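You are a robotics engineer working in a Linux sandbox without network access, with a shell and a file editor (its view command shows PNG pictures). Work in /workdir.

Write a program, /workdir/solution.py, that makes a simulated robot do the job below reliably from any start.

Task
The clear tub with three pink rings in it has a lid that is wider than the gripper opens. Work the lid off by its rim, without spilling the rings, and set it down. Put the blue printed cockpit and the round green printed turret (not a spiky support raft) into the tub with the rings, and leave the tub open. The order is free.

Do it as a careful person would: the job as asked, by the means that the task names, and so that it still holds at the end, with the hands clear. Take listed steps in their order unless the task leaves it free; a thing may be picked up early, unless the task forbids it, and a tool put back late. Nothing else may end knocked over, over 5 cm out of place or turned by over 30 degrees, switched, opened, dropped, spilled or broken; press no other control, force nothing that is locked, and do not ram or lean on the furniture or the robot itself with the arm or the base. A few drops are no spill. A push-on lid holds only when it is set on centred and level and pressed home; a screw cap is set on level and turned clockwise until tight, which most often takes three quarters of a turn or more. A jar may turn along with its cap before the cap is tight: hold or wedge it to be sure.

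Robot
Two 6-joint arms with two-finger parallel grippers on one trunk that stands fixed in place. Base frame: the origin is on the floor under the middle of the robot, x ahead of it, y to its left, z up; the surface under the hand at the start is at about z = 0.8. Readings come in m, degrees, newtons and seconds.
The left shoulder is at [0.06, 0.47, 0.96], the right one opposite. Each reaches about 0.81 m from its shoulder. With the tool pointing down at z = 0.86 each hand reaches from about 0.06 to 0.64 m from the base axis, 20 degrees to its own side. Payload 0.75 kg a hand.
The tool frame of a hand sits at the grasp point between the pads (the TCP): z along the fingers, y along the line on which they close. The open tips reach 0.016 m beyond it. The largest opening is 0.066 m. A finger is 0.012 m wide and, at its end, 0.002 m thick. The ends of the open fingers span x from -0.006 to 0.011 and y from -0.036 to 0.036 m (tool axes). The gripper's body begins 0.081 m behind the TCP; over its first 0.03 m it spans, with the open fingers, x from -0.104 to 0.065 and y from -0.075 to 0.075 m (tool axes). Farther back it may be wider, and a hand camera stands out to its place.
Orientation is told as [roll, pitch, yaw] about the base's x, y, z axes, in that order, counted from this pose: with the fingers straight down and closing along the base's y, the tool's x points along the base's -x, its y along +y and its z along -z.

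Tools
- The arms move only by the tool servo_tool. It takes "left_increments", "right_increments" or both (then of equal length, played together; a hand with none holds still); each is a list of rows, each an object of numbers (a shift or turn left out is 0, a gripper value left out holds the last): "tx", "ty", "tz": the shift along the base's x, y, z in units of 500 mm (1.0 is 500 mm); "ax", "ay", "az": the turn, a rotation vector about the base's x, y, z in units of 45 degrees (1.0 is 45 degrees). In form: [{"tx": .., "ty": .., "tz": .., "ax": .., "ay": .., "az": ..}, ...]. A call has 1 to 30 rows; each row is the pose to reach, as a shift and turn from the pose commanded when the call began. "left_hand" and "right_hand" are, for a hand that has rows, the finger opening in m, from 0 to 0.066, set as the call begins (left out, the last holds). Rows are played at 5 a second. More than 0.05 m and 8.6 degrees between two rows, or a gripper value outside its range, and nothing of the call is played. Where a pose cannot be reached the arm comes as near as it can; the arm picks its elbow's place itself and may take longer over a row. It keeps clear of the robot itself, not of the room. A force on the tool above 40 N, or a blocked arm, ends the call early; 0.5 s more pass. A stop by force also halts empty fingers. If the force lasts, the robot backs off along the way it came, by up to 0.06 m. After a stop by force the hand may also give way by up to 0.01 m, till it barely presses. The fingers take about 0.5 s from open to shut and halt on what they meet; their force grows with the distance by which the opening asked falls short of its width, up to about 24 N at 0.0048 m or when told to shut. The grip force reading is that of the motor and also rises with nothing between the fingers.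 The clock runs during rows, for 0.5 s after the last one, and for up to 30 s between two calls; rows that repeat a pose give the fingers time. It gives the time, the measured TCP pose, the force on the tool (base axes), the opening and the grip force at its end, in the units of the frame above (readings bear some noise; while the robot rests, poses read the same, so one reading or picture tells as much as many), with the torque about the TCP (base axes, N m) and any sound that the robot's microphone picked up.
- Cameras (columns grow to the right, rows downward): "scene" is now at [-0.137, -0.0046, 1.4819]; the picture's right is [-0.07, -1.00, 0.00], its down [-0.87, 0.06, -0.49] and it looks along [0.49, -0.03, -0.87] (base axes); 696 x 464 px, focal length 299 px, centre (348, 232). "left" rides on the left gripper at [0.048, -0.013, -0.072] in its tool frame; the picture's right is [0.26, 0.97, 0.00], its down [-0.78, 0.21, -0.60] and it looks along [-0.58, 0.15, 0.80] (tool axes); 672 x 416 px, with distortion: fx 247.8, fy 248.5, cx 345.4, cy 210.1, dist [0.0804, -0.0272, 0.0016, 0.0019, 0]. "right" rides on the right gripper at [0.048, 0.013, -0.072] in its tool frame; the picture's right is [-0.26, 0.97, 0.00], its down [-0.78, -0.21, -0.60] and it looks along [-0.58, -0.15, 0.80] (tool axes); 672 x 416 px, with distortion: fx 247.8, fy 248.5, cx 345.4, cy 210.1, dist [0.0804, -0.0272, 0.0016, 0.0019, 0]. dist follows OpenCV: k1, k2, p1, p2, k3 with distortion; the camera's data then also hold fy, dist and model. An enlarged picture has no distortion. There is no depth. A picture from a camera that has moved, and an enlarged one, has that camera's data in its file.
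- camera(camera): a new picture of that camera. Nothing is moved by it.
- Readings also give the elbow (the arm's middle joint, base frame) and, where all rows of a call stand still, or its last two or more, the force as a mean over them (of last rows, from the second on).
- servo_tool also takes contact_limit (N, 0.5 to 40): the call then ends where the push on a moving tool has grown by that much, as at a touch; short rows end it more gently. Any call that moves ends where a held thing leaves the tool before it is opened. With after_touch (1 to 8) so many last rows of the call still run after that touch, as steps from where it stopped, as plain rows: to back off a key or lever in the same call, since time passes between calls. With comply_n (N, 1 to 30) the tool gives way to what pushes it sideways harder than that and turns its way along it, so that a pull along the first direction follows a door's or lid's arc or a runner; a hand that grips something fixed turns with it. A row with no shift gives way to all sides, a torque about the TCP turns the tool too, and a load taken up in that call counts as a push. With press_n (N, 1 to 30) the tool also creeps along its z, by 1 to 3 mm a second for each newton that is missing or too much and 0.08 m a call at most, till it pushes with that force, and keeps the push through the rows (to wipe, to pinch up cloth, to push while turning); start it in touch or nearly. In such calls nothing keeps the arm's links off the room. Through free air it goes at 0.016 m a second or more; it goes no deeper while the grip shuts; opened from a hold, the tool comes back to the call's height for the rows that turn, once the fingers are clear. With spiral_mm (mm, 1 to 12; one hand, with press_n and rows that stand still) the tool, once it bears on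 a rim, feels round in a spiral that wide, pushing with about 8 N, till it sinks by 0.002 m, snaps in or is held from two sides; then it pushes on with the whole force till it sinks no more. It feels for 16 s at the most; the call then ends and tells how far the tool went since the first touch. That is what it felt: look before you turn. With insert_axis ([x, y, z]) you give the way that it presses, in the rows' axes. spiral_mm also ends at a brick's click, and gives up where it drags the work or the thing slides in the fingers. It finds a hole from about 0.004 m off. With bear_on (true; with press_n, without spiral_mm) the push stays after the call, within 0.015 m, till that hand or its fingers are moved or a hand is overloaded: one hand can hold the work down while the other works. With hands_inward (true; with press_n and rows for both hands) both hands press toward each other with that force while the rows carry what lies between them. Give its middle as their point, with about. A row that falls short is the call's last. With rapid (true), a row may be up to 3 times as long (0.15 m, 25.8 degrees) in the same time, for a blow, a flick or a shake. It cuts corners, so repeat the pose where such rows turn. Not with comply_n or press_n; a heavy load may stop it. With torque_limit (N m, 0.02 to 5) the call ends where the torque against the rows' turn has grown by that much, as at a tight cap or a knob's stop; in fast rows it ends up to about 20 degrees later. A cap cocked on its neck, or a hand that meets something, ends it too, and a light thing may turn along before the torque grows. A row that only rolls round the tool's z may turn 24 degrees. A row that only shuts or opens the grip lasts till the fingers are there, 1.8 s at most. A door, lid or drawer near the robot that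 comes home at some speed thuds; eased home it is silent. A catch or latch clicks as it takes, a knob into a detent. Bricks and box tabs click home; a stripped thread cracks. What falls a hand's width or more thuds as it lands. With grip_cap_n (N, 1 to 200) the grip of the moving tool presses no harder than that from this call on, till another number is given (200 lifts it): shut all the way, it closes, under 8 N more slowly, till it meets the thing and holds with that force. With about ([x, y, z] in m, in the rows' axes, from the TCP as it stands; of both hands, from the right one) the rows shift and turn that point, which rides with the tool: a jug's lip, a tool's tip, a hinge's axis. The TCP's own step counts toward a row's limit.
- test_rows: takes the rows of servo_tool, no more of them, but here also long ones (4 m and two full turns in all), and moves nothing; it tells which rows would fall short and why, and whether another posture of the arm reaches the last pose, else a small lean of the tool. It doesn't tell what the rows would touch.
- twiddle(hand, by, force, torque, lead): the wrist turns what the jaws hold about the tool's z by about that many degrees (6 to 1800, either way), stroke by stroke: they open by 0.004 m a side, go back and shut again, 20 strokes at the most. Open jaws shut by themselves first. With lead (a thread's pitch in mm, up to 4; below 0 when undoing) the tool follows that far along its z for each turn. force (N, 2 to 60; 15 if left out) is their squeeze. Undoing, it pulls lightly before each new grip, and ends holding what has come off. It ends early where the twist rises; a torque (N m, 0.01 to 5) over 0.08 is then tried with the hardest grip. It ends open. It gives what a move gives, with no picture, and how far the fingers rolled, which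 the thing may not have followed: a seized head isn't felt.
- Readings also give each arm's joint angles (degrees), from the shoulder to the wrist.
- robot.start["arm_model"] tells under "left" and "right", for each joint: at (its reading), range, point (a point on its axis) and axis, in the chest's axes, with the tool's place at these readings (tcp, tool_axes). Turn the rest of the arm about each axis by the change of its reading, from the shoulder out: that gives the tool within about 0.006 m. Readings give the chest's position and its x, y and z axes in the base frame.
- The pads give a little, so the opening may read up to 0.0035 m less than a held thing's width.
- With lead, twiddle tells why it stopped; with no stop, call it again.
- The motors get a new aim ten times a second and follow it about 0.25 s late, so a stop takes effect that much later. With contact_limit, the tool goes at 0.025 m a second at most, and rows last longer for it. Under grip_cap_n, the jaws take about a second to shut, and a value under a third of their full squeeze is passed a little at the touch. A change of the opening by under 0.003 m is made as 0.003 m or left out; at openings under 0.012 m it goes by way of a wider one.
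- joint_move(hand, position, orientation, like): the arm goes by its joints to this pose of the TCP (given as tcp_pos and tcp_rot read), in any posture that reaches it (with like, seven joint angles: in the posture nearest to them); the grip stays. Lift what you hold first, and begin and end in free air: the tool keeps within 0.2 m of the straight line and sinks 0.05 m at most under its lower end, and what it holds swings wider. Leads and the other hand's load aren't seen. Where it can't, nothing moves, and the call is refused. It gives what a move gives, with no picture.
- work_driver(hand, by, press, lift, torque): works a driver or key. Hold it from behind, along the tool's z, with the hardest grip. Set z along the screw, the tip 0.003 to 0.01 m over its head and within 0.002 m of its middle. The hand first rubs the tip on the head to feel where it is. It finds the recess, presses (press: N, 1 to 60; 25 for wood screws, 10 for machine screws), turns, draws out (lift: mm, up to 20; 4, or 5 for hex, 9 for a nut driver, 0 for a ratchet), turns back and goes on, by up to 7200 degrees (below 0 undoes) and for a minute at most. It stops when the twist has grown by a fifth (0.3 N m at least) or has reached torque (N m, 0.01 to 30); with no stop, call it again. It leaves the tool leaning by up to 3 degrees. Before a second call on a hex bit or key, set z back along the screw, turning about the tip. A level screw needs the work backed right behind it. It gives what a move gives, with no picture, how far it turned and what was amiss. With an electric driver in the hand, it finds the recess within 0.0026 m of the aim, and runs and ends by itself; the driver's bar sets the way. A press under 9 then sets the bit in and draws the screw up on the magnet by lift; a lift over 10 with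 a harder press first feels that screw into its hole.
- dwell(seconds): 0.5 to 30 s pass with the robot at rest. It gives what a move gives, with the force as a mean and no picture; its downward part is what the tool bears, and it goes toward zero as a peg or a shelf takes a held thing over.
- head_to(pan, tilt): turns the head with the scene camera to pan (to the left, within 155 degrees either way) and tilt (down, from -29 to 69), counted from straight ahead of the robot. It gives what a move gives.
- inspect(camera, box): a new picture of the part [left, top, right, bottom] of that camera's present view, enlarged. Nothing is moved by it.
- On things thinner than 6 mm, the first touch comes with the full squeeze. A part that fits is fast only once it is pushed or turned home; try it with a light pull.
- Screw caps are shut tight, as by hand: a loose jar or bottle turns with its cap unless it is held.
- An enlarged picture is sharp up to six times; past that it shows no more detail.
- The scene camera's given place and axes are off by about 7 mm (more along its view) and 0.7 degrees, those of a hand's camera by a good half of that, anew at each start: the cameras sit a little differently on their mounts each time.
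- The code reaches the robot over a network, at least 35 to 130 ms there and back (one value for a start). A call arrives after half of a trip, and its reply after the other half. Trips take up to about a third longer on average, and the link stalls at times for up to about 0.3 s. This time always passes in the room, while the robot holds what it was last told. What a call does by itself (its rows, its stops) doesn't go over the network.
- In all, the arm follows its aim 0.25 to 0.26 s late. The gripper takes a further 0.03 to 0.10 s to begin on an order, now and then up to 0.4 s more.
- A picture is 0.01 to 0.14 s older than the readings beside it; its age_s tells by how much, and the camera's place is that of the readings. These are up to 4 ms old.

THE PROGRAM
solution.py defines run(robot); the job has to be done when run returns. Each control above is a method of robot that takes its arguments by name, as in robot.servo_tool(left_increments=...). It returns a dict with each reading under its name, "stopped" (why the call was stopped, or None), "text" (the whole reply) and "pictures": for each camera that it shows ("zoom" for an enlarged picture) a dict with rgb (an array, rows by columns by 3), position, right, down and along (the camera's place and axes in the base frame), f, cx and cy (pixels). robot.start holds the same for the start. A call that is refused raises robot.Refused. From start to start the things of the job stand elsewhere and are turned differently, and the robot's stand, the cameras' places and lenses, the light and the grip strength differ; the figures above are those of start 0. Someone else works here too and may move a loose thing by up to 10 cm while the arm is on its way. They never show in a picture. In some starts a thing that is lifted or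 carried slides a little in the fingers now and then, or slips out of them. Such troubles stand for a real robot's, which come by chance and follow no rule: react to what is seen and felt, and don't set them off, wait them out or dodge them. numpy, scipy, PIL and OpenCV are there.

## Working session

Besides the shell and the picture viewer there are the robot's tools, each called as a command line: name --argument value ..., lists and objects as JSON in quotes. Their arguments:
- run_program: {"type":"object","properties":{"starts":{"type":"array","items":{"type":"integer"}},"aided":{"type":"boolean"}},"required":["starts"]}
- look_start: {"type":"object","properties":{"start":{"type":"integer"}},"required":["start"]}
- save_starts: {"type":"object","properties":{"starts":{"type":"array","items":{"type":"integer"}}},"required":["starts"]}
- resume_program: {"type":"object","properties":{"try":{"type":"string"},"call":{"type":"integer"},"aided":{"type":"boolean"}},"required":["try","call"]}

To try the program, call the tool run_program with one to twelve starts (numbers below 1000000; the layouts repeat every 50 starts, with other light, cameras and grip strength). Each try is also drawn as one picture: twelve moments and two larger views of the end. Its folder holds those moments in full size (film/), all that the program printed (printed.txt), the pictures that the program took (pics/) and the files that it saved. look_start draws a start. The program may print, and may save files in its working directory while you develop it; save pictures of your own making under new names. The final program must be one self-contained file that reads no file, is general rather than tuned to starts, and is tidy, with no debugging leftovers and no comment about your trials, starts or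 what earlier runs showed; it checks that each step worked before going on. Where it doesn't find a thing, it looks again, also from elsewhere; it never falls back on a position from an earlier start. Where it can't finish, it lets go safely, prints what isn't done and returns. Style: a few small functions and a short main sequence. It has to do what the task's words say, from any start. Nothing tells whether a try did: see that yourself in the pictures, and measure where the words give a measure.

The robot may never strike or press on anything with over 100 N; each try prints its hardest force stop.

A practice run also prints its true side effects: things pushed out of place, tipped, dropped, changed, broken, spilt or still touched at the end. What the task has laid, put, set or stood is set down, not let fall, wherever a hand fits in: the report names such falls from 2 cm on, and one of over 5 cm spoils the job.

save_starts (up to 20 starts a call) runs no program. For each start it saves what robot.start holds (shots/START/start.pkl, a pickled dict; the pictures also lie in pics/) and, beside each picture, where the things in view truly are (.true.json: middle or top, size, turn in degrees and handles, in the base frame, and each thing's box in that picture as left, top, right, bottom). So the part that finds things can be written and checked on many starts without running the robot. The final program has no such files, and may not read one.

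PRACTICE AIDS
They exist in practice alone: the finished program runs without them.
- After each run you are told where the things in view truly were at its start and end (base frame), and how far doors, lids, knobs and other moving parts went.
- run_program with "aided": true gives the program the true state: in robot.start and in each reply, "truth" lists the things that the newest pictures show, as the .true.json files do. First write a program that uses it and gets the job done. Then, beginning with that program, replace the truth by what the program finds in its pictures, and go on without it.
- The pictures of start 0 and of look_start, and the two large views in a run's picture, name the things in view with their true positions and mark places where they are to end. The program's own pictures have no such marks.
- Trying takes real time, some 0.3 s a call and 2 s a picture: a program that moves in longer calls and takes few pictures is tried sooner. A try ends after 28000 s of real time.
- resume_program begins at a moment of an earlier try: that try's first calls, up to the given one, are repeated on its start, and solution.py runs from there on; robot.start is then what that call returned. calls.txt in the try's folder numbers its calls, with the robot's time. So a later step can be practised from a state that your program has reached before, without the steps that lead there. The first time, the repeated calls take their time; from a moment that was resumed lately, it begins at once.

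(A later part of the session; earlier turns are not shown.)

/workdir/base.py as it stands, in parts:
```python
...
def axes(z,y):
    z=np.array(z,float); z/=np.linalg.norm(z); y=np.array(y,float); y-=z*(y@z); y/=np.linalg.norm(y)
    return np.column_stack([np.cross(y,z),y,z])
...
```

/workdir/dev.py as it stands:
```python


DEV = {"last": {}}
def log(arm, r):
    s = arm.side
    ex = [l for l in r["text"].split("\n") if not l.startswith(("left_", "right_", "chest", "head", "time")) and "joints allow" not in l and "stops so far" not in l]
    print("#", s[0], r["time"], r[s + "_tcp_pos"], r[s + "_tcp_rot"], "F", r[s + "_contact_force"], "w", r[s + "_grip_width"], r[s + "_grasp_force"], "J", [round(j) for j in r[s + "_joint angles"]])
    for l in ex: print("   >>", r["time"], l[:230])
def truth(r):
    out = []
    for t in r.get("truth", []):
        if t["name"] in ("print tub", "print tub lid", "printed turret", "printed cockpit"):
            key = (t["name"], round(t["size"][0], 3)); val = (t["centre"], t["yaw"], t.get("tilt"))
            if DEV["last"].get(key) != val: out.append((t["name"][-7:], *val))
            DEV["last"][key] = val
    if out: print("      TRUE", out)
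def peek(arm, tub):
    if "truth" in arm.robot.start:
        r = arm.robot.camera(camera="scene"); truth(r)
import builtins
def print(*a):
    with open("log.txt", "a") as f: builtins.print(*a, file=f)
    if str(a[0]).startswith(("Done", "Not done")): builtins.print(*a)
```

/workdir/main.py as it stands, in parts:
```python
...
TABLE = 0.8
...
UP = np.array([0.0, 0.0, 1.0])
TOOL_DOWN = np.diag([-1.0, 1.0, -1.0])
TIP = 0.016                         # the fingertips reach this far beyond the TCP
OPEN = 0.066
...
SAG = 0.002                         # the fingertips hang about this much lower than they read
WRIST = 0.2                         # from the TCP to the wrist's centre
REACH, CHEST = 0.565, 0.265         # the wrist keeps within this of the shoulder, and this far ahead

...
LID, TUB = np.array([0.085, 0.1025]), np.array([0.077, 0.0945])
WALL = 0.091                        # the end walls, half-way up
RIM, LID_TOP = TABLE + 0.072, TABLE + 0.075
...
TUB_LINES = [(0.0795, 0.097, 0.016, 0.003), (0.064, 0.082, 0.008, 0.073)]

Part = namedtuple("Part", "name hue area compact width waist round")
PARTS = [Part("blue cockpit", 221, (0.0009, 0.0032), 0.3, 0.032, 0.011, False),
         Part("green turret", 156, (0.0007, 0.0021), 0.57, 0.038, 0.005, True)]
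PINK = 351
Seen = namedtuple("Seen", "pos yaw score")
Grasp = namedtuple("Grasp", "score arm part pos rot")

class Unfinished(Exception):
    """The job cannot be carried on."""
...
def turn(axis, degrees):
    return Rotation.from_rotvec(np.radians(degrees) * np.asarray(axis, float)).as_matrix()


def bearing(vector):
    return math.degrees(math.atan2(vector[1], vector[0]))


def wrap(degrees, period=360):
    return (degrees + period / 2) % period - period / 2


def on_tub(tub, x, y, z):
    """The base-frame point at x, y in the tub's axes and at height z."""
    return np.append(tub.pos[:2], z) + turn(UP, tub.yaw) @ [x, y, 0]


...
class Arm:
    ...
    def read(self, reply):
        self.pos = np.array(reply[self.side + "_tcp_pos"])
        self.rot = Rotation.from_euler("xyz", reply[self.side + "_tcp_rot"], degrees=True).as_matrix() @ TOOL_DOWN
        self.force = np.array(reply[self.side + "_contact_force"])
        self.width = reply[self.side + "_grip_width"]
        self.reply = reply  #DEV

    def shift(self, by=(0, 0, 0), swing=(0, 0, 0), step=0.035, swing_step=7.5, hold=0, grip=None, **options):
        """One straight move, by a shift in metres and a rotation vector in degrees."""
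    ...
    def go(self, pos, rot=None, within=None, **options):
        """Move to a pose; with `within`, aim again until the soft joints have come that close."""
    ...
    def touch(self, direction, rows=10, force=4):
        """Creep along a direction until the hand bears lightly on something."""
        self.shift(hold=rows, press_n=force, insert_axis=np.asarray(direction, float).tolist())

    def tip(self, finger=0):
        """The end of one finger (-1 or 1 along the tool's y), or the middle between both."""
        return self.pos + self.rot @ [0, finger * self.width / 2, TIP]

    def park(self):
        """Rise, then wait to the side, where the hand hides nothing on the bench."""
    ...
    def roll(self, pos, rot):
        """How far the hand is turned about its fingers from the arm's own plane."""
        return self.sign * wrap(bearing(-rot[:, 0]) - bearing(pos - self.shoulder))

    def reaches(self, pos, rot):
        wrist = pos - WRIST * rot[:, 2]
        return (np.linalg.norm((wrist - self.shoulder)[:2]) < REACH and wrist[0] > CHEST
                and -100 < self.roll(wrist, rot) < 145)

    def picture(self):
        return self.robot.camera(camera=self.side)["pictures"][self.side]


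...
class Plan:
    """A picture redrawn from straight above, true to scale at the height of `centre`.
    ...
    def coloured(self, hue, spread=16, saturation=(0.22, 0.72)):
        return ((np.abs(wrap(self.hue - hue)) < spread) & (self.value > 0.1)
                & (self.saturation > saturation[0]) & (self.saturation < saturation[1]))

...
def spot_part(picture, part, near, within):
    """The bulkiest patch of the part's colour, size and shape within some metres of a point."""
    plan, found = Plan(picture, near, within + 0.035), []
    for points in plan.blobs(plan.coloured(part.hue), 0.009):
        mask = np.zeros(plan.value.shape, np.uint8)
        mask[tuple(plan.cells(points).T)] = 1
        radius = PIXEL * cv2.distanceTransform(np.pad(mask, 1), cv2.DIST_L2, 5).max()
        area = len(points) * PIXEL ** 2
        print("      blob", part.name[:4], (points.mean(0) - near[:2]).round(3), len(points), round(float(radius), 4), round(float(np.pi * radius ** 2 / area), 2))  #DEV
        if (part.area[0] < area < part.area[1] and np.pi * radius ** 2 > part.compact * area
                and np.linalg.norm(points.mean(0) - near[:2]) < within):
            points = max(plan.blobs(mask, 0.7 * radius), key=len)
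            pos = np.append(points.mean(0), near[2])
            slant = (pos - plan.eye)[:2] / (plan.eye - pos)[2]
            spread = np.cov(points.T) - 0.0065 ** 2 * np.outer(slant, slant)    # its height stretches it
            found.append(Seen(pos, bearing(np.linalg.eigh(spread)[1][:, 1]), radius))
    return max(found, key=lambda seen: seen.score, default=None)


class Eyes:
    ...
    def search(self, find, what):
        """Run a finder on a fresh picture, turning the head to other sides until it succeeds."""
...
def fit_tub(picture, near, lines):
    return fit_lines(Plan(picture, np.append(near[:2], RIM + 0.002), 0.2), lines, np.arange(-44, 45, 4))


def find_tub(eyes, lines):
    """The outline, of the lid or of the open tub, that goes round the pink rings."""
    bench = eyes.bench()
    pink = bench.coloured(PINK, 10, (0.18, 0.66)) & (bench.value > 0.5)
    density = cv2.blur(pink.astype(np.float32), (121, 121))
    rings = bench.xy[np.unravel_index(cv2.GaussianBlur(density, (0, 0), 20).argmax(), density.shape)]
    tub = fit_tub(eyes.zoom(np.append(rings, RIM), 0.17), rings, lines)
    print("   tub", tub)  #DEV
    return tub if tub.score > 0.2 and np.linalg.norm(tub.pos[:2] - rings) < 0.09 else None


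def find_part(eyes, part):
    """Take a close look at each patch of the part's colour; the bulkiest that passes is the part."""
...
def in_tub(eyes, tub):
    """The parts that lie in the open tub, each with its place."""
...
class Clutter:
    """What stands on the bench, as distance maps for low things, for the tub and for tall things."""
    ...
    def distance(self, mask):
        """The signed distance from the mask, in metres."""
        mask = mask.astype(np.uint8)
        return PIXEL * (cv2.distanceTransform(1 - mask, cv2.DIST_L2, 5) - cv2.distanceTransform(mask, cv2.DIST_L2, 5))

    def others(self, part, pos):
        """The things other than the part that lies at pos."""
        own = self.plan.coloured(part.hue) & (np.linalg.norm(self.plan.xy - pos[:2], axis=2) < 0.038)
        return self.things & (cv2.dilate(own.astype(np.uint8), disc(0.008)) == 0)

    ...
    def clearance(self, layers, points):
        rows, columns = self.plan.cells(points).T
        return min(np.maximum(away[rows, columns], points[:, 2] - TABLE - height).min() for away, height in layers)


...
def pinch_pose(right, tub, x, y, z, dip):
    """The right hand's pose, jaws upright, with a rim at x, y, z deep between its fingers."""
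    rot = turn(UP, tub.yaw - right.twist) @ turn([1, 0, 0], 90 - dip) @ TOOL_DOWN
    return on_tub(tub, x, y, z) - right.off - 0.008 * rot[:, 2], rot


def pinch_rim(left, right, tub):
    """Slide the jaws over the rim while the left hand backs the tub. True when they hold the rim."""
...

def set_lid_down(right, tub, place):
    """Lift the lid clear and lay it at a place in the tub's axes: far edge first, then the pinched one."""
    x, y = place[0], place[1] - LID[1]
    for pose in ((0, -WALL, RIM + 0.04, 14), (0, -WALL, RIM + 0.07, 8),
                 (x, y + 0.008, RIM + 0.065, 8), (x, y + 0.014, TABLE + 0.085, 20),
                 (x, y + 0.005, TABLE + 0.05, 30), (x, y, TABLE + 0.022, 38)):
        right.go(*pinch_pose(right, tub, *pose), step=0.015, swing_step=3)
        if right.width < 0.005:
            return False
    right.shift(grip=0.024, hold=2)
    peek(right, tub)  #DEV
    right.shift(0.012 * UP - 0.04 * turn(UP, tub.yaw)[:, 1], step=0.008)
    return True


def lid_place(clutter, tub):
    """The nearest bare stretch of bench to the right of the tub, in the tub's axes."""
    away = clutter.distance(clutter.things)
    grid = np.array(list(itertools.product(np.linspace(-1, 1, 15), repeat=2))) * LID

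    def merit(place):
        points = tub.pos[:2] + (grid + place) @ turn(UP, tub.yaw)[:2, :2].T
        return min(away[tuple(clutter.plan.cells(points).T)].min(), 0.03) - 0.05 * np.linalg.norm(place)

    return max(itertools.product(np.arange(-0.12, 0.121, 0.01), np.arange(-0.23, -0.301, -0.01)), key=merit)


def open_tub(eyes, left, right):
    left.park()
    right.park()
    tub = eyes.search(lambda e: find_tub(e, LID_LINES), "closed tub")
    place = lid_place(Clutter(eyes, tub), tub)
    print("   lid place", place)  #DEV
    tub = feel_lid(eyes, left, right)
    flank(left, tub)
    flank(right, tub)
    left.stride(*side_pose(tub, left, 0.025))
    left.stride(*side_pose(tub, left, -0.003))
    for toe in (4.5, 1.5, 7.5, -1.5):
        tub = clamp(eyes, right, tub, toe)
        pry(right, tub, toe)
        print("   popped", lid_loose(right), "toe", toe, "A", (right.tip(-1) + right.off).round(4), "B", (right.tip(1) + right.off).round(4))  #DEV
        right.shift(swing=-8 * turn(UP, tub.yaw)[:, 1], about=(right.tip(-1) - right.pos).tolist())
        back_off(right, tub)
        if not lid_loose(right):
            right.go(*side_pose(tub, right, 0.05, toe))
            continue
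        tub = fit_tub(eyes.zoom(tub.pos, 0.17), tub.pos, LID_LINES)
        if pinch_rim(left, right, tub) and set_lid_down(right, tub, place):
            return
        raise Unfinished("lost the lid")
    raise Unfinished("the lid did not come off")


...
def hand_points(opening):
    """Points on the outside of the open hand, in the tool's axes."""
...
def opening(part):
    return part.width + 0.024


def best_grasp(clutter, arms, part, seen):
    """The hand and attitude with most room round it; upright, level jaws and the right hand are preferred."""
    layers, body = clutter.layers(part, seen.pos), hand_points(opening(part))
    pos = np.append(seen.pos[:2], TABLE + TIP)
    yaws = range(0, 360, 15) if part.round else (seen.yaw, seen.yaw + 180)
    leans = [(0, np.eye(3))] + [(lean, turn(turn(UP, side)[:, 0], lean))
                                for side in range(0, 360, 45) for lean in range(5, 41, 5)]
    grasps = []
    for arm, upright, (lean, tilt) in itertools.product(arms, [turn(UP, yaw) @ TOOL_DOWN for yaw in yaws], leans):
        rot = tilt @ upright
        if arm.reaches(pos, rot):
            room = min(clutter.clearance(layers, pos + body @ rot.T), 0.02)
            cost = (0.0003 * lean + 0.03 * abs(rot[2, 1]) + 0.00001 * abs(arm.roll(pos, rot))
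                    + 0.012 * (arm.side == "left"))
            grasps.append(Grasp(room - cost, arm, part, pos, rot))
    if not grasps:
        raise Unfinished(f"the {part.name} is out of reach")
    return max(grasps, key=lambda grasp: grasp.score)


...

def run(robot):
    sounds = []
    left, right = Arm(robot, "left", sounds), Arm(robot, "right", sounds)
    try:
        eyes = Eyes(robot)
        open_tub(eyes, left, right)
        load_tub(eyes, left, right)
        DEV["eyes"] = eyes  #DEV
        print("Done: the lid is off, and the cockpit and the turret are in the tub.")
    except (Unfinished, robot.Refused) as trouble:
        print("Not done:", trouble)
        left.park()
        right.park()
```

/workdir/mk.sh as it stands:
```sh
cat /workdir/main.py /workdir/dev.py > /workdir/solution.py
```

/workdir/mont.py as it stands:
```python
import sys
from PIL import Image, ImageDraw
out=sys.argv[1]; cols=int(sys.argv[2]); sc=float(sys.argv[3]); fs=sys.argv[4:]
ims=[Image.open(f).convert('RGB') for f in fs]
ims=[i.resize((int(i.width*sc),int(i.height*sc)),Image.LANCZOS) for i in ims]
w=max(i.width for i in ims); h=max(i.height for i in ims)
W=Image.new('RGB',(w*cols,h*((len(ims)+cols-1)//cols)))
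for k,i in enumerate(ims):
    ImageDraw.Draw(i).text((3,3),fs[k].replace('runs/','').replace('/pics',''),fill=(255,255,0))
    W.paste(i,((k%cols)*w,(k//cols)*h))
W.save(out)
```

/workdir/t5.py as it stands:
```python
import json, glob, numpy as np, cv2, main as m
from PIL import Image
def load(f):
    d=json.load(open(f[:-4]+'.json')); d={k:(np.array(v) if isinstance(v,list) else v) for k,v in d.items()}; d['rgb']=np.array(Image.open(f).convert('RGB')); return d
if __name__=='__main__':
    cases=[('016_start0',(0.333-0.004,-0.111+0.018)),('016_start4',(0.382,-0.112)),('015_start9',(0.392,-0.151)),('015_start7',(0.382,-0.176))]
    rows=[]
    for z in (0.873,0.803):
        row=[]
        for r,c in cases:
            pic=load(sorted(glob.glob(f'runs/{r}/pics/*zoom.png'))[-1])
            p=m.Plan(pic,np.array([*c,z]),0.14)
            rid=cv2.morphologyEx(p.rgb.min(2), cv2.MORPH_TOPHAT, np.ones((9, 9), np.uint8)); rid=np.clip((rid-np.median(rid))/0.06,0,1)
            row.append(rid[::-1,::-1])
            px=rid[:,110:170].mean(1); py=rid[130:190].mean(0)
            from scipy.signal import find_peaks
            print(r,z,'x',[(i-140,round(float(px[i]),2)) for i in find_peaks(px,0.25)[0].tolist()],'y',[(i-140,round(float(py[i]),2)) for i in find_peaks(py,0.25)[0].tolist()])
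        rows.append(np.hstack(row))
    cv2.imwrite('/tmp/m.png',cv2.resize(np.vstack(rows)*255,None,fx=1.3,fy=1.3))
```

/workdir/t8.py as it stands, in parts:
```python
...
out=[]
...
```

```bash
cd /workdir && cat runs/021_start4/log.txt | cut -c1-200; python mont.py /tmp/m.png 3 0.65 $(ls runs/021_start4/pics/*zoom.png | tail -8 | sed -n '1p;3p;5p') $(ls runs/021_start4/pics/*right.png | tail -8 | sed -n '1p;3p;5p')
```

```text
   T [('int tub', [0.385, -0.099, 0.836], -88.0, 0), ('tub lid', [0.384, -0.099, 0.873], -88.0, 2)]
# r 84.2 [0.3775, -0.1951, 0.8801] [69.9, 1.1, 8.3] F [0.0, -1.4, -7.1] w 0.0129 28.8 J [14, 28, 0, 119, 83, 70, -53]
   T [('int tub', [0.384, -0.097, 0.838], -89.0, 2), ('tub lid', [0.384, -0.097, 0.876], -88.0, 3)]
# r 85.3 [0.3782, -0.1928, 0.9036] [69.8, -0.3, 8.5] F [0.7, -0.2, -6.9] w 0.0112 28.7 J [15, 24, 0, 119, 82, 70, -50]
   T [('int tub', [0.383, -0.098, 0.836], -89.0, 0), ('tub lid', [0.385, -0.095, 0.887], -89.0, 11)]
# r 86.5 [0.378, -0.1928, 0.9048] [69.7, -0.4, 8.6] F [3.4, 0.5, -7.8] w 0.0182 0.8 J [15, 24, 0, 119, 82, 70, -50]
   T [('int tub', [0.383, -0.098, 0.836], -89.0, 0), ('tub lid', [0.385, -0.095, 0.886], -89.0, 10)]
# r 87.8 [0.3781, -0.1927, 0.905] [69.6, -0.5, 8.7] F [-0.8, -1.2, -0.3] w 0.0109 28.9 J [15, 24, 0, 119, 82, 70, -50]
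   T [('int tub', [0.383, -0.098, 0.836], -89.0, 0), ('tub lid', [0.385, -0.094, 0.887], -89.0, 11)]
# r 89.1 [0.3809, -0.1916, 0.9301] [77.4, -2.9, 8.5] F [-1.7, 0.5, 4.0] w 0.0101 29.1 J [14, 24, 0, 119, 87, 76, -54]
   T [('int tub', [0.384, -0.098, 0.836], -90.0, 0), ('tub lid', [0.389, -0.094, 0.912], -89.0, 12)]
# r 90.2 [0.3802, -0.1921, 0.9403] [81.6, -2.4, 8.2] F [3.6, 1.1, 4.1] w 0.0101 29.2 J [13, 24, 0, 119, 89, 80, -55]
   T [('int tub', [0.384, -0.098, 0.836], -90.0, 0), ('tub lid', [0.388, -0.094, 0.93], -89.0, 8)]
# r 91.5 [0.3789, -0.1922, 0.9654] [89.7, -3.1, 7.8] F [0.4, 0.6, 3.5] w 0.0101 28.8 J [13, 24, 0, 119, 94, 87, -57]
   T [('int tub', [0.384, -0.098, 0.836], -90.0, 0), ('tub lid', [0.387, -0.093, 0.97], -89.0, 1)]
```

View /tmp/m.png

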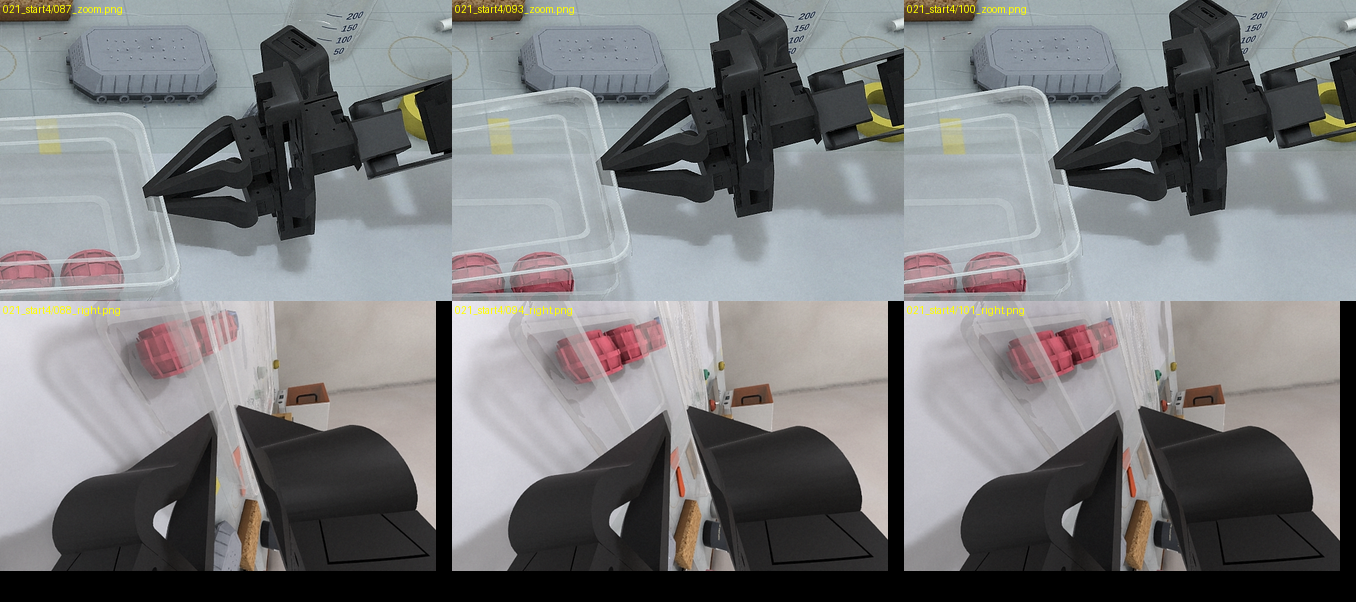

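```bash
cd /workdir && python -c "
import pickle
d=pickle.load(open('shots/0/start.pkl','rb'))
for s in ('left','right'):
    m=d['arm_model'][s]
    print(s,[(j['range']) for j in (m['joints'] if isinstance(m,dict) and 'joints' in m else m)] if True else m)
"; cat t8.py | head -30; ls runs/012_start0 | head
```

```text
import glob, pickle, numpy as np, cv2, main as m, time
from t5 import load
class FakeEyes(m.Eyes):
    def __init__(s,D): s.view=D['scene']; s.D=D
    def zoom(s,c,h): return s.D['tub'] if h>0.1 else s.D['parts']
out=[]
m.print=lambda *a: out.append(a[1:2]+a[3:]) if 'blob' in a[0] else None
for f in sorted(glob.glob('runs/012_*/data.pkl')):
    D=pickle.load(open(f,'rb')); e=FakeEyes(D); out.clear()
    for p in m.PARTS: m.find_part(e,p)
    print(f[9:16],sorted(set((a,b,round(float(c)),float(d)) for a,b,c,d in out)))
m.print=lambda *a:None
for r,c in [('016_start0',(0.329,-0.093)),('016_start4',(0.382,-0.112)),('015_start9',(0.392,-0.151)),('015_start7',(0.382,-0.176)),('017_start9',(0.388,-0.18)),('017_start0',(0.33,-0.082))]:
    fs=sorted(glob.glob(f'runs/{r}/pics/*zoom.png'))
    for f in (fs[0],fs[-1] if r<'017' else fs[-2 if r[-1]=='9' else -3]):
        pic=load(f); t=time.time(); print(r,c,[(s.pos.round(3)[:2].tolist(),float(s.yaw),round(float(s.score),2)) for s in (m.fit_tub(pic,np.array(c)-[0.02,0],L) for L in (m.TUB_LINES,m.LID_LINES))],round(time.time()-t,1))
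calls.txt
data.pkl
film
film.png
pics
printed.txt
solution.pyTraceback (most recent call last):
  File "<string>", line 6, in <module>
    print(s,[(j['range']) for j in (m['joints'] if isinstance(m,dict) and 'joints' in m else m)] if True else m)
              ~^^^^^^^^^
TypeError: string indices must be integers, not 'str'
```

```bash
cd /workdir && python -c "
import pickle
d=pickle.load(open('shots/0/start.pkl','rb'))
m=d['arm_model']['right']
for k,v in m.items(): print(k, str(v)[:400])
"; grep -h "^# r" runs/019_start{2,6,7}/log.txt | sed 's/.*J //' | awk -F'[][, ]+' '{print $8}' | sort -n | sed -n '1p;$p'
```

```text
at [59.75, 9.26, 0.0, 73.15, -0.03, 98.33, 59.64]
range [[-175.0, 175.0], [-104.0, 70.0], [0.0, 0.0], [2.0, 178.0], [-175.0, 175.0], [-105.0, 126.0], [-175.0, 175.0]]
point [[0.06, -0.47, -0.0481], [0.06, -0.47, 0.0], [0.06, -0.47, 0.0], [0.1139, -0.3775, 0.2865], [0.2138, -0.2063, 0.3129], [0.2638, -0.1207, 0.3261], [0.2631, -0.1219, 0.2214]]
axis [[0.0, 0.0, 1.0], [-0.8638, 0.5038, 0.0], [0.0, 0.0, 0.0], [-0.8638, 0.5038, 0.0], [0.4994, 0.8562, 0.1321], [-0.8638, 0.5039, -0.0006], [-0.006, -0.0114, -0.9999]]
slides [False, False, False, False, False, False, False]
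tcp [0.2626, -0.1229, 0.1264]
tool_axes [[-1.0, -0.001, 0.0052], [-0.001, 0.9999, -0.0114], [-0.0052, -0.0114, -0.9999]]
-150
63
```

```bash
cd /workdir && cp main.py main_019.py && python - <<'EOF'
s=open('main.py').read()
def rep(a,b,n=1):
    global s
    assert s.count(a)==n,(a,s.count(a))
    s=s.replace(a,b)
rep('''REACH, CHEST = 0.565, 0.265 ''','''REACH, CHEST = 0.585, 0.265 ''')
rep('''Part = namedtuple("Part", "name hue area compact width waist round")
PARTS = [Part("blue cockpit", 221, (0.0009, 0.0032), 0.3, 0.032, 0.011, False),
         Part("green turret", 156, (0.0007, 0.0021), 0.57, 0.038, 0.005, True)]''',
'''Part = namedtuple("Part", "name hue area core width waist round")
PARTS = [Part("blue cockpit", 221, (0.0009, 0.0032), 0.012, 0.032, 0.011, False),
         Part("green turret", 156, (0.0007, 0.0021), 0.0158, 0.038, 0.005, True)]''')
rep('''"score arm part pos rot"''','''"score arm part seen rot"''')
rep('''    def reaches(self, pos, rot):
        wrist = pos - WRIST * rot[:, 2]
        return (np.linalg.norm((wrist - self.shoulder)[:2]) < REACH and wrist[0] > CHEST
                and -100 < self.roll(wrist, rot) < 145)
''','''    def slack(self, pos, rot):
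        """How much farther the arm could stretch from a pose."""
        return REACH - np.linalg.norm((pos - WRIST * rot[:, 2] - self.shoulder)[:2])

    def reaches(self, pos, rot):
        wrist = pos - WRIST * rot[:, 2]
        return self.slack(pos, rot) > 0 and wrist[0] > CHEST and -100 < self.roll(wrist, rot) < 145

    def lean(self, pos, degrees, aside=0):
        """The turn that leans the fingers away from the shoulder, or some degrees aside from that way."""
        return turn(turn(UP, bearing(pos - self.shoulder) + aside)[:, 1], -degrees)
''')
rep('''    plan, found = Plan(picture, near, within + 0.035), []
''','''    plan, found = Plan(picture, near, within + 0.04), []
    stretch = max(1.0, np.linalg.norm((near - plan.eye)[:2]) / (plan.eye - near)[2])
''')
rep('''        if (part.area[0] < area < part.area[1] and np.pi * radius ** 2 > part.compact * area
''','''        if (part.area[0] < area < stretch * part.area[1] and (radius > part.core or np.pi * radius ** 2 > 0.6 * area)
''')
# rings
rep('''def find_tub(eyes, lines):
    """The outline, of the lid or of the open tub, that goes round the pink rings."""
    bench = eyes.bench()
    pink = bench.coloured(PINK, 10, (0.18, 0.66)) & (bench.value > 0.5)
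    density = cv2.blur(pink.astype(np.float32), (121, 121))
    rings = bench.xy[np.unravel_index(cv2.GaussianBlur(density, (0, 0), 20).argmax(), density.shape)]
''','''def find_rings(eyes):
    bench = eyes.bench()
    pink = bench.coloured(PINK, 10, (0.18, 0.66)) & (bench.value > 0.5)
    density = cv2.blur(pink.astype(np.float32), (121, 121))
    return bench.xy[np.unravel_index(cv2.GaussianBlur(density, (0, 0), 20).argmax(), density.shape)]


def find_tub(eyes, lines):
    """The outline, of the lid or of the open tub, that goes round the pink rings."""
    rings = find_rings(eyes)
''')
a=s.index('def set_lid_down'); b=s.index('def lid_place')
s=s[:a]+'''def move_lid(right, tub, poses):
    """Take the pinched rim through some poses. False if the lid is lost on the way."""
    for pose in poses:
        right.go(*pinch_pose(right, tub, *pose), step=0.015, swing_step=3)
        peek(right, tub)  #DEV
        if right.width < 0.005:
            return False
    return True


def lift_lid(right, tub):
    """Hinge the lid up on its far edge, ease the grip so that the tub cannot hang on, and lift it clear."""
    right.go(right.pos + 0.032 * UP, step=0.01)
    right.shift(grip=0.018, hold=1)
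    right.shift(grip=0.0, hold=1)
    return move_lid(right, tub, [(0, -WALL, RIM + 0.06, 10), (0, -WALL, RIM + 0.085, 0)])


def set_lid_down(right, tub, place):
    """Lay the lid at a place in the tub's axes: far edge first, then the pinched one."""
    x, y = place[0], place[1] - LID[1]
    if not move_lid(right, tub, [(x, y + 0.008, RIM + 0.08, 0), (x, y + 0.014, TABLE + 0.085, 15),
                                 (x, y + 0.005, TABLE + 0.05, 28), (x, y, TABLE + 0.022, 38)]):
        return False
    right.shift(grip=0.024, hold=2)
    peek(right, tub)  #DEV
    right.shift(0.012 * UP - 0.04 * turn(UP, tub.yaw)[:, 1], step=0.008)
    return True


'''+s[b:]
rep('''        if pinch_rim(left, right, tub) and set_lid_down(right, tub, place):''','''        if pinch_rim(left, right, tub) and lift_lid(right, tub) and set_lid_down(right, tub, place):''')
a=s.index('def best_grasp'); b=s.index('def run(robot)')
s=s[:a]+'''def astride(part, pos, rot):
    """Where the TCP is when the open fingers stand on the bench to both sides of a part."""
    rise = opening(part) / 2 * abs(rot[2, 1]) + 0.006 * abs(rot[2, 0])
    return np.append(pos[:2], TABLE + rise) - TIP * rot[:, 2]


def grasps(clutter, arm, part, seen):
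    """The attitudes in which a hand reaches a part, scored by the room round it and by how upright it is."""
    layers, body = clutter.layers(part, seen.pos), hand_points(opening(part))
    swept = np.vstack([body - [0, 0, back] for back in (0, 0.02, 0.045)])
    outward = bearing(seen.pos - arm.shoulder)
    yaws = ([(outward + more, 0) for more in range(0, 360, 15)] if part.round
            else [(seen.yaw + flip + skew, skew) for flip in (0, 180) for skew in (0, -20, 20)])
    leans = [(0, 0)] + list(itertools.product(range(4, 41, 4), range(0, 360, 45)))
    for (yaw, skew), (lean, aside) in itertools.product(yaws, leans):
        rot = arm.lean(seen.pos, lean, aside) @ turn(UP, yaw) @ TOOL_DOWN
        pos = astride(part, seen.pos, rot)
        if arm.reaches(pos, rot):
            points = pos + swept @ rot.T
            room = min(clutter.clearance(layers, points), points[swept[:, 2] < -0.04, 2].min() - TABLE - 0.012, 0.02)
            cost = (0.0005 * lean + 0.0004 * abs(skew) + 0.03 * abs(rot[2, 1]) + 0.00001 * abs(arm.roll(pos, rot))
                    + 0.25 * max(0.02 - arm.slack(pos, rot), 0))
            yield Grasp(room - cost, arm, part, seen, rot)


def best_grasp(clutter, arms, found, history):
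    """The best grasp of all. The left hand, which cannot reach into the tub, and what was tried before count less."""
    def merit(grasp):
        tried = [old for old in history if old.arm is grasp.arm and old.part is grasp.part]
        alike = sum(np.trace(old.rot.T @ grasp.rot) > 2.8 for old in tried)
        return grasp.score - 0.005 * alike - (0.012 + 0.02 * len(tried) if grasp.arm.side == "left" else 0)

    options = [grasp for part, seen in found.items() for arm in arms for grasp in grasps(clutter, arm, part, seen)]
    if not options:
        raise Unfinished("I cannot reach the " + " or the ".join(part.name for part in found))
    return max(options, key=merit)


def home_in(grasp):
    """Close in on the part by the hand's camera. Returns the pose that straddles it, or None if it is gone."""
    arm, part, seen, rot = grasp[1:]
    pos = astride(part, seen.pos, rot)
    arm.go(pos + 0.13 * UP, rot, grip=opening(part))
    for back in (0.08, 0.045):
        arm.go(pos + SAG * UP - back * rot[:, 2], rot, within=0.004)
        before, seen = seen, spot_part(arm.picture(), part, np.append(seen.pos[:2], TABLE + part.waist + SAG), 0.05)
        print("   hand sees", seen, None if seen is None else (seen.pos - before.pos).round(4))  #DEV
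        if seen is None:
            return None
        if not part.round:
            rot = turn(UP, wrap(seen.yaw - before.yaw, 180)) @ rot
        rot = arm.lean(seen.pos, np.clip(-350 * arm.slack(astride(part, seen.pos, rot), rot), 0, 6)) @ rot
        pos = astride(part, seen.pos, rot)
    return pos, rot


def pick(arm, part, pos, rot):
    """Feel for the bench on both sides of the part and grip it. True when it is held."""
    arm.go(pos + SAG * UP - 0.04 * rot[:, 2], rot, within=0.003)
    arm.go(pos + SAG * UP - 0.015 * rot[:, 2], rot, step=0.01)
    arm.go(pos + (SAG + 0.008) * UP, rot)
    arm.touch(-UP, 8)
    print("   touch", arm.side, (arm.pos - pos).round(4), (arm.pos - pos)[2])  #DEV
    arm.shift(0.007 * UP)
    arm.shift(grip=0.0, hold=2)
    print("   width", arm.width); peek(arm, 0)  #DEV
    return abs(arm.width - part.width) < 0.012


def upright(arm, place, yaw):
    """Fingers straight down, at the yaw or its opposite, whichever turns the wrist less."""
    return min((turn(UP, yaw + flip) @ TOOL_DOWN for flip in (0, 180)),
               key=lambda rot: abs(arm.roll(place, rot) - arm.roll(arm.pos, arm.rot) / 2))


def carry(arm, place, rot, heights):
    """Take the held part over a place, at one height of the fingertips after another. False if it is lost."""
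    for height in heights:
        arm.go(np.append(place[:2], TABLE + TIP + height), rot, 0.005, step=0.02, swing_step=6)
        if arm.width < 0.015:
            return False
    return True


def let_go(arm):
    """Lower the held part until it bears, open the fingers and rise."""
    arm.touch(-UP, 12)
    print("   put", arm.side, round(arm.tip()[2] - TABLE, 4))  #DEV
    peek(arm, 0)  #DEV
    arm.shift(0.005 * UP, grip=min(arm.width + 0.016, OPEN), hold=2)
    arm.shift(0.1 * UP, step=0.02)


def relay_place(clutter, arms, grasp):
    """A bare place that both hands reach."""
    plan = clutter.plan
    room = np.minimum(clutter.distance(clutter.others(grasp.part, grasp.seen.pos)) + 0.01, clutter.distance(clutter.tub))
    left, right = (np.linalg.norm(plan.xy - arm.shoulder[:2], axis=2) for arm in arms)
    merit = 2 * np.minimum(room, 0.06) - right - 9 * np.maximum(left - REACH + 0.03, 0) - (plan.xy[..., 0] < 0.28)
    return np.append(plan.xy[np.unravel_index(merit.argmax(), merit.shape)], 0)


def relay(left, place):
    """Set the held part down where the right hand can take it."""
    left.go(left.pos + 0.05 * UP, step=0.02)
    if carry(left, place, turn(UP, -65) @ TOOL_DOWN, (0.055, 0.022)):
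        let_go(left)


def tub_place(tub, taken):
    """A free place on the tub's floor behind the rings, in the tub's axes."""
    return max([(0.024, y, 0) for y in (-0.028, 0.028)],
               key=lambda place: min((np.linalg.norm(on_tub(tub, *place)[:2] - xy) for xy in taken), default=0))


def put_in(right, tub, place):
    """Carry the held part over the rim, find the tub in the hand's camera and set the part down in it."""
    right.go(right.pos + 0.1 * UP, step=0.02)
    rot = upright(right, tub.pos, tub.yaw)
    if not carry(right, on_tub(tub, *place), rot, (0.1,)):
        return
    now = fit_tub(right.picture(), tub.pos, TUB_LINES)
    print("   hand tub", now.score, (now.pos - tub.pos).round(4), now.yaw - tub.yaw)  #DEV
    if carry(right, on_tub(tub, *place), rot, (0.05, 0.024)):
        let_go(right)


def load_tub(eyes, left, right):
    """Move one part a round: into the tub with the right hand, or within its reach with the left."""
    history = []
    for _ in range(10):
        left.park()
        right.park()
        tub = eyes.search(lambda e: find_tub(e, TUB_LINES), "open tub")
        loaded = in_tub(eyes, tub)
        if len(loaded) == len(PARTS):
            return
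        found = {part: eyes.search(lambda e: find_part(e, part), part.name) for part in PARTS if part not in loaded}
        clutter = Clutter(eyes, tub)
        grasp = best_grasp(clutter, (left, right), found, history)
        history.append(grasp)
        print("   GRASP", grasp.arm.side, grasp.part.name, round(grasp.score, 4), grasp.seen.pos.round(3)[:2], round(np.degrees(np.arccos(min(1, -grasp.rot[2, 2])))), round(bearing(-grasp.rot[:, 0])))  #DEV
        pose = home_in(grasp)
        if pose is None or not pick(grasp.arm, grasp.part, *pose):
            grasp.arm.shift(grip=opening(grasp.part), hold=2)
            continue
        off = grasp.arm.tip() - grasp.seen.pos
        if grasp.arm is left:
            relay(left, relay_place(clutter, (left, right), grasp) + off)
        else:
            put_in(right, tub._replace(pos=tub.pos + off * [1, 1, 0]), tub_place(tub, loaded.values()))
    raise Unfinished("the parts are not both in the tub")


'''+s[b:]
open('main.py','w').write(s)
EOF
./mk.sh && python -c "import solution" && python t8.py 2>&1 | head -0; cat > t9.py <<'EOF'
# offline: planner on the saved starts
import glob, pickle, numpy as np, cv2, main as m, time
class FakeEyes(m.Eyes):
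    def __init__(s,D): s.view=D['scene']; s.D=D
    def zoom(s,c,h): return s.D['tub'] if h>0.1 else s.D['parts']
class R: pass
m.print=lambda *a:None
for f in sorted(glob.glob('runs/012_*/data.pkl'),key=lambda f:int(f.split('start')[1].split('/')[0])):
    D=pickle.load(open(f,'rb')); e=FakeEyes(D); r=R(); r.start=pickle.load(open('shots/0/start.pkl','rb'))
    arms=[m.Arm(r,s,[]) for s in ('left','right')]
    tub=m.find_tub(e,m.LID_LINES); cl=m.Clutter(e,tub); out=[]; t=time.time()
    for p in m.PARTS:
        s=m.find_part(e,p); g=m.best_grasp(cl,arms,{p:s},[])
        d=lambda g:f"{g.arm.side[0]} {g.score:.3f} lean{np.degrees(np.arccos(min(1,-g.rot[2,2]))):.0f} yaw{m.bearing(-g.rot[:,0]):.0f} jaw{np.degrees(np.arcsin(g.rot[2,1])):.0f}"
        o=f"{p.name[-7:]} {s.pos[:2].round(3)} {d(g)}"
        if g.arm.side=='left':
            pl=m.relay_place(cl,arms,g); cl2=m.Clutter(e,tub); cl2.things=cl.others(p,s.pos)
            g2=m.best_grasp(cl2,arms,{p:m.Seen(pl,-65,0)},[g]); o+=f" -> {pl[:2].round(3)} {d(g2)}"
        out.append(o)
    print(f[14:16],' | '.join(out),round(time.time()-t,1))
EOF
python t9.py
```

```text
0/ cockpit [0.368 0.062] l 0.015 lean8 yaw-81 jaw-2 -> [0.281 0.072] r 0.003 lean4 yaw-65 jaw4 |  turret [0.394 0.231] l 0.020 lean0 yaw-36 jaw0 -> [0.281 0.072] r 0.007 lean4 yaw-67 jaw4 1.9
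2/ cockpit [0.394 0.05 ] l 0.020 lean0 yaw-60 jaw0 -> [ 0.307 -0.005] r 0.007 lean0 yaw115 jaw0 |  turret [0.435 0.209] l 0.020 lean0 yaw-35 jaw0 -> [ 0.307 -0.005] r 0.014 lean4 yaw17 jaw-3 1.8
4/ cockpit [0.341 0.03 ] l 0.015 lean8 yaw-91 jaw-2 -> [ 0.281 -0.039] r -0.021 lean0 yaw135 jaw0 |  turret [0.485 0.261] l 0.017 lean0 yaw-71 jaw0 -> [ 0.281 -0.039] r 0.005 lean4 yaw-12 jaw-1 1.8
6/ cockpit [0.362 0.075] l 0.020 lean0 yaw-5 jaw0 -> [0.358 0.002] r 0.007 lean0 yaw115 jaw0 |  turret [0.404 0.168] l 0.020 lean0 yaw-41 jaw0 -> [0.358 0.002] r 0.009 lean0 yaw-32 jaw0 2.1
7/ cockpit [0.272 0.135] l -0.002 lean0 yaw-30 jaw0 -> [ 0.294 -0.033] r 0.007 lean0 yaw115 jaw0 |  turret [0.473 0.127] l 0.020 lean0 yaw-25 jaw0 -> [ 0.294 -0.033] r 0.018 lean0 yaw17 jaw0 1.8
8/ cockpit [0.345 0.166] l 0.019 lean0 yaw-122 jaw0 -> [ 0.289 -0.035] r 0.007 lean0 yaw115 jaw0 |  turret [0.559 0.013] r -0.030 lean36 yaw44 jaw0 1.2
9/ cockpit [0.437 0.025] r 0.004 lean16 yaw3 jaw1 |  turret [0.353 0.009] r 0.019 lean0 yaw-1 jaw0 0.8
10 cockpit [0.329 0.075] r -0.005 lean16 yaw105 jaw1 |  turret [ 0.551 -0.046] r -0.014 lean20 yaw41 jaw-0 0.7
11 cockpit [0.37  0.169] l 0.020 lean0 yaw-41 jaw0 -> [ 0.281 -0.039] r 0.019 lean0 yaw-65 jaw0 |  turret [ 0.415 -0.041] r 0.020 lean0 yaw80 jaw0 1.2
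13 cockpit [0.557 0.07 ] l -0.012 lean20 yaw-103 jaw18 -> [ 0.327 -0.016] r -0.013 lean0 yaw115 jaw0 |  turret [0.619 0.045] l -0.021 lean40 yaw-37 jaw-0 -> [ 0.327 -0.016] r 0.006 lean0 yaw-0 jaw0 1.7
14 cockpit [0.214 0.19 ] l 0.002 lean16 yaw18 jaw-3 -> [ 0.281 -0.006] r 0.013 lean8 yaw-65 jaw-1 |  turret [ 0.435 -0.034] r 0.010 lean4 yaw124 jaw-2 1.3
17 cockpit [0.355 0.175] l 0.020 lean0 yaw-83 jaw0 -> [ 0.285 -0.002] r 0.007 lean0 yaw-65 jaw0 |  turret [ 0.392 -0.003] r 0.013 lean0 yaw-80 jaw0 1.2
```

```bash
cd /workdir && python - <<'EOF'
s=open('main.py').read()
a='''    merit = 2 * np.minimum(room, 0.06) - right - 9 * np.maximum(left - REACH + 0.03, 0) - (plan.xy[..., 0] < 0.28)
'''
b='''    strain = 0.7 * np.maximum(right - REACH + 0.03, 0) + 5 * np.maximum(left - REACH + 0.03, 0) + 0.05 * right
    merit = np.minimum(room, 0.075) - strain - (plan.xy[..., 0] < 0.28)
'''
assert a in s
open('main.py','w').write(s.replace(a,b))
EOF
python t9.py | sed 's/ jaw-\?[0-9] / /g'; ./mk.sh
```

```text
0/ cockpit [0.368 0.062] l 0.015 lean8 yaw-81 -> [0.281 0.087] r 0.006 lean4 yaw-65 |  turret [0.394 0.231] l 0.020 lean0 yaw-36 -> [0.281 0.087] r 0.006 lean4 yaw-67 2.5
2/ cockpit [0.394 0.05 ] l 0.020 lean0 yaw-60 -> [0.322 0.013] r 0.017 lean0 yaw-65 |  turret [0.435 0.209] l 0.020 lean0 yaw-35 -> [0.321 0.012] r 0.018 lean0 yaw2 2.4
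4/ cockpit [0.341 0.03 ] l 0.015 lean8 yaw-91 -> [0.285 0.038] r 0.002 lean0 yaw115 |  turret [0.485 0.261] l 0.017 lean0 yaw-71 -> [0.282 0.034] r 0.007 lean0 yaw-24 2.4
6/ cockpit [0.362 0.075] l 0.020 lean0 yaw-5 -> [0.358 0.002] r 0.007 lean0 yaw115 |  turret [0.404 0.168] l 0.020 lean0 yaw-41 -> [0.358 0.002] r 0.009 lean0 yaw-32 2.3
7/ cockpit [0.272 0.135] l -0.002 lean0 yaw-30 -> [ 0.309 -0.026] r 0.017 lean0 yaw-65 |  turret [0.473 0.127] l 0.020 lean0 yaw-25 -> [ 0.309 -0.026] r 0.020 lean0 yaw16 2.2
8/ cockpit [0.345 0.166] l 0.019 lean0 yaw-122 -> [ 0.304 -0.028] r 0.017 lean0 yaw-65 |  turret [0.559 0.013] r -0.030 lean36 yaw44 1.5
9/ cockpit [0.437 0.025] r 0.004 lean16 yaw3 |  turret [0.353 0.009] r 0.019 lean0 yaw-1 0.8
10 cockpit [0.329 0.075] r -0.005 lean16 yaw105 |  turret [ 0.551 -0.046] r -0.014 lean20 yaw41 0.7
11 cockpit [0.37  0.169] l 0.020 lean0 yaw-41 -> [ 0.281 -0.039] r 0.019 lean0 yaw-65 |  turret [ 0.415 -0.041] r 0.020 lean0 yaw80 1.2
13 cockpit [0.557 0.07 ] l -0.012 lean20 yaw-103 jaw18 -> [0.331 0.015] r -0.010 lean0 yaw115 |  turret [0.619 0.045] l -0.021 lean40 yaw-37 -> [0.331 0.015] r 0.005 lean4 yaw1 1.8
14 cockpit [0.214 0.19 ] l 0.002 lean16 yaw18 -> [0.281 0.009] r 0.019 lean0 yaw-65 |  turret [ 0.435 -0.034] r 0.010 lean4 yaw124 1.2
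17 cockpit [0.355 0.175] l 0.020 lean0 yaw-83 -> [0.3   0.015] r 0.017 lean0 yaw-65 |  turret [ 0.392 -0.003] r 0.013 lean0 yaw-80 1.3
```

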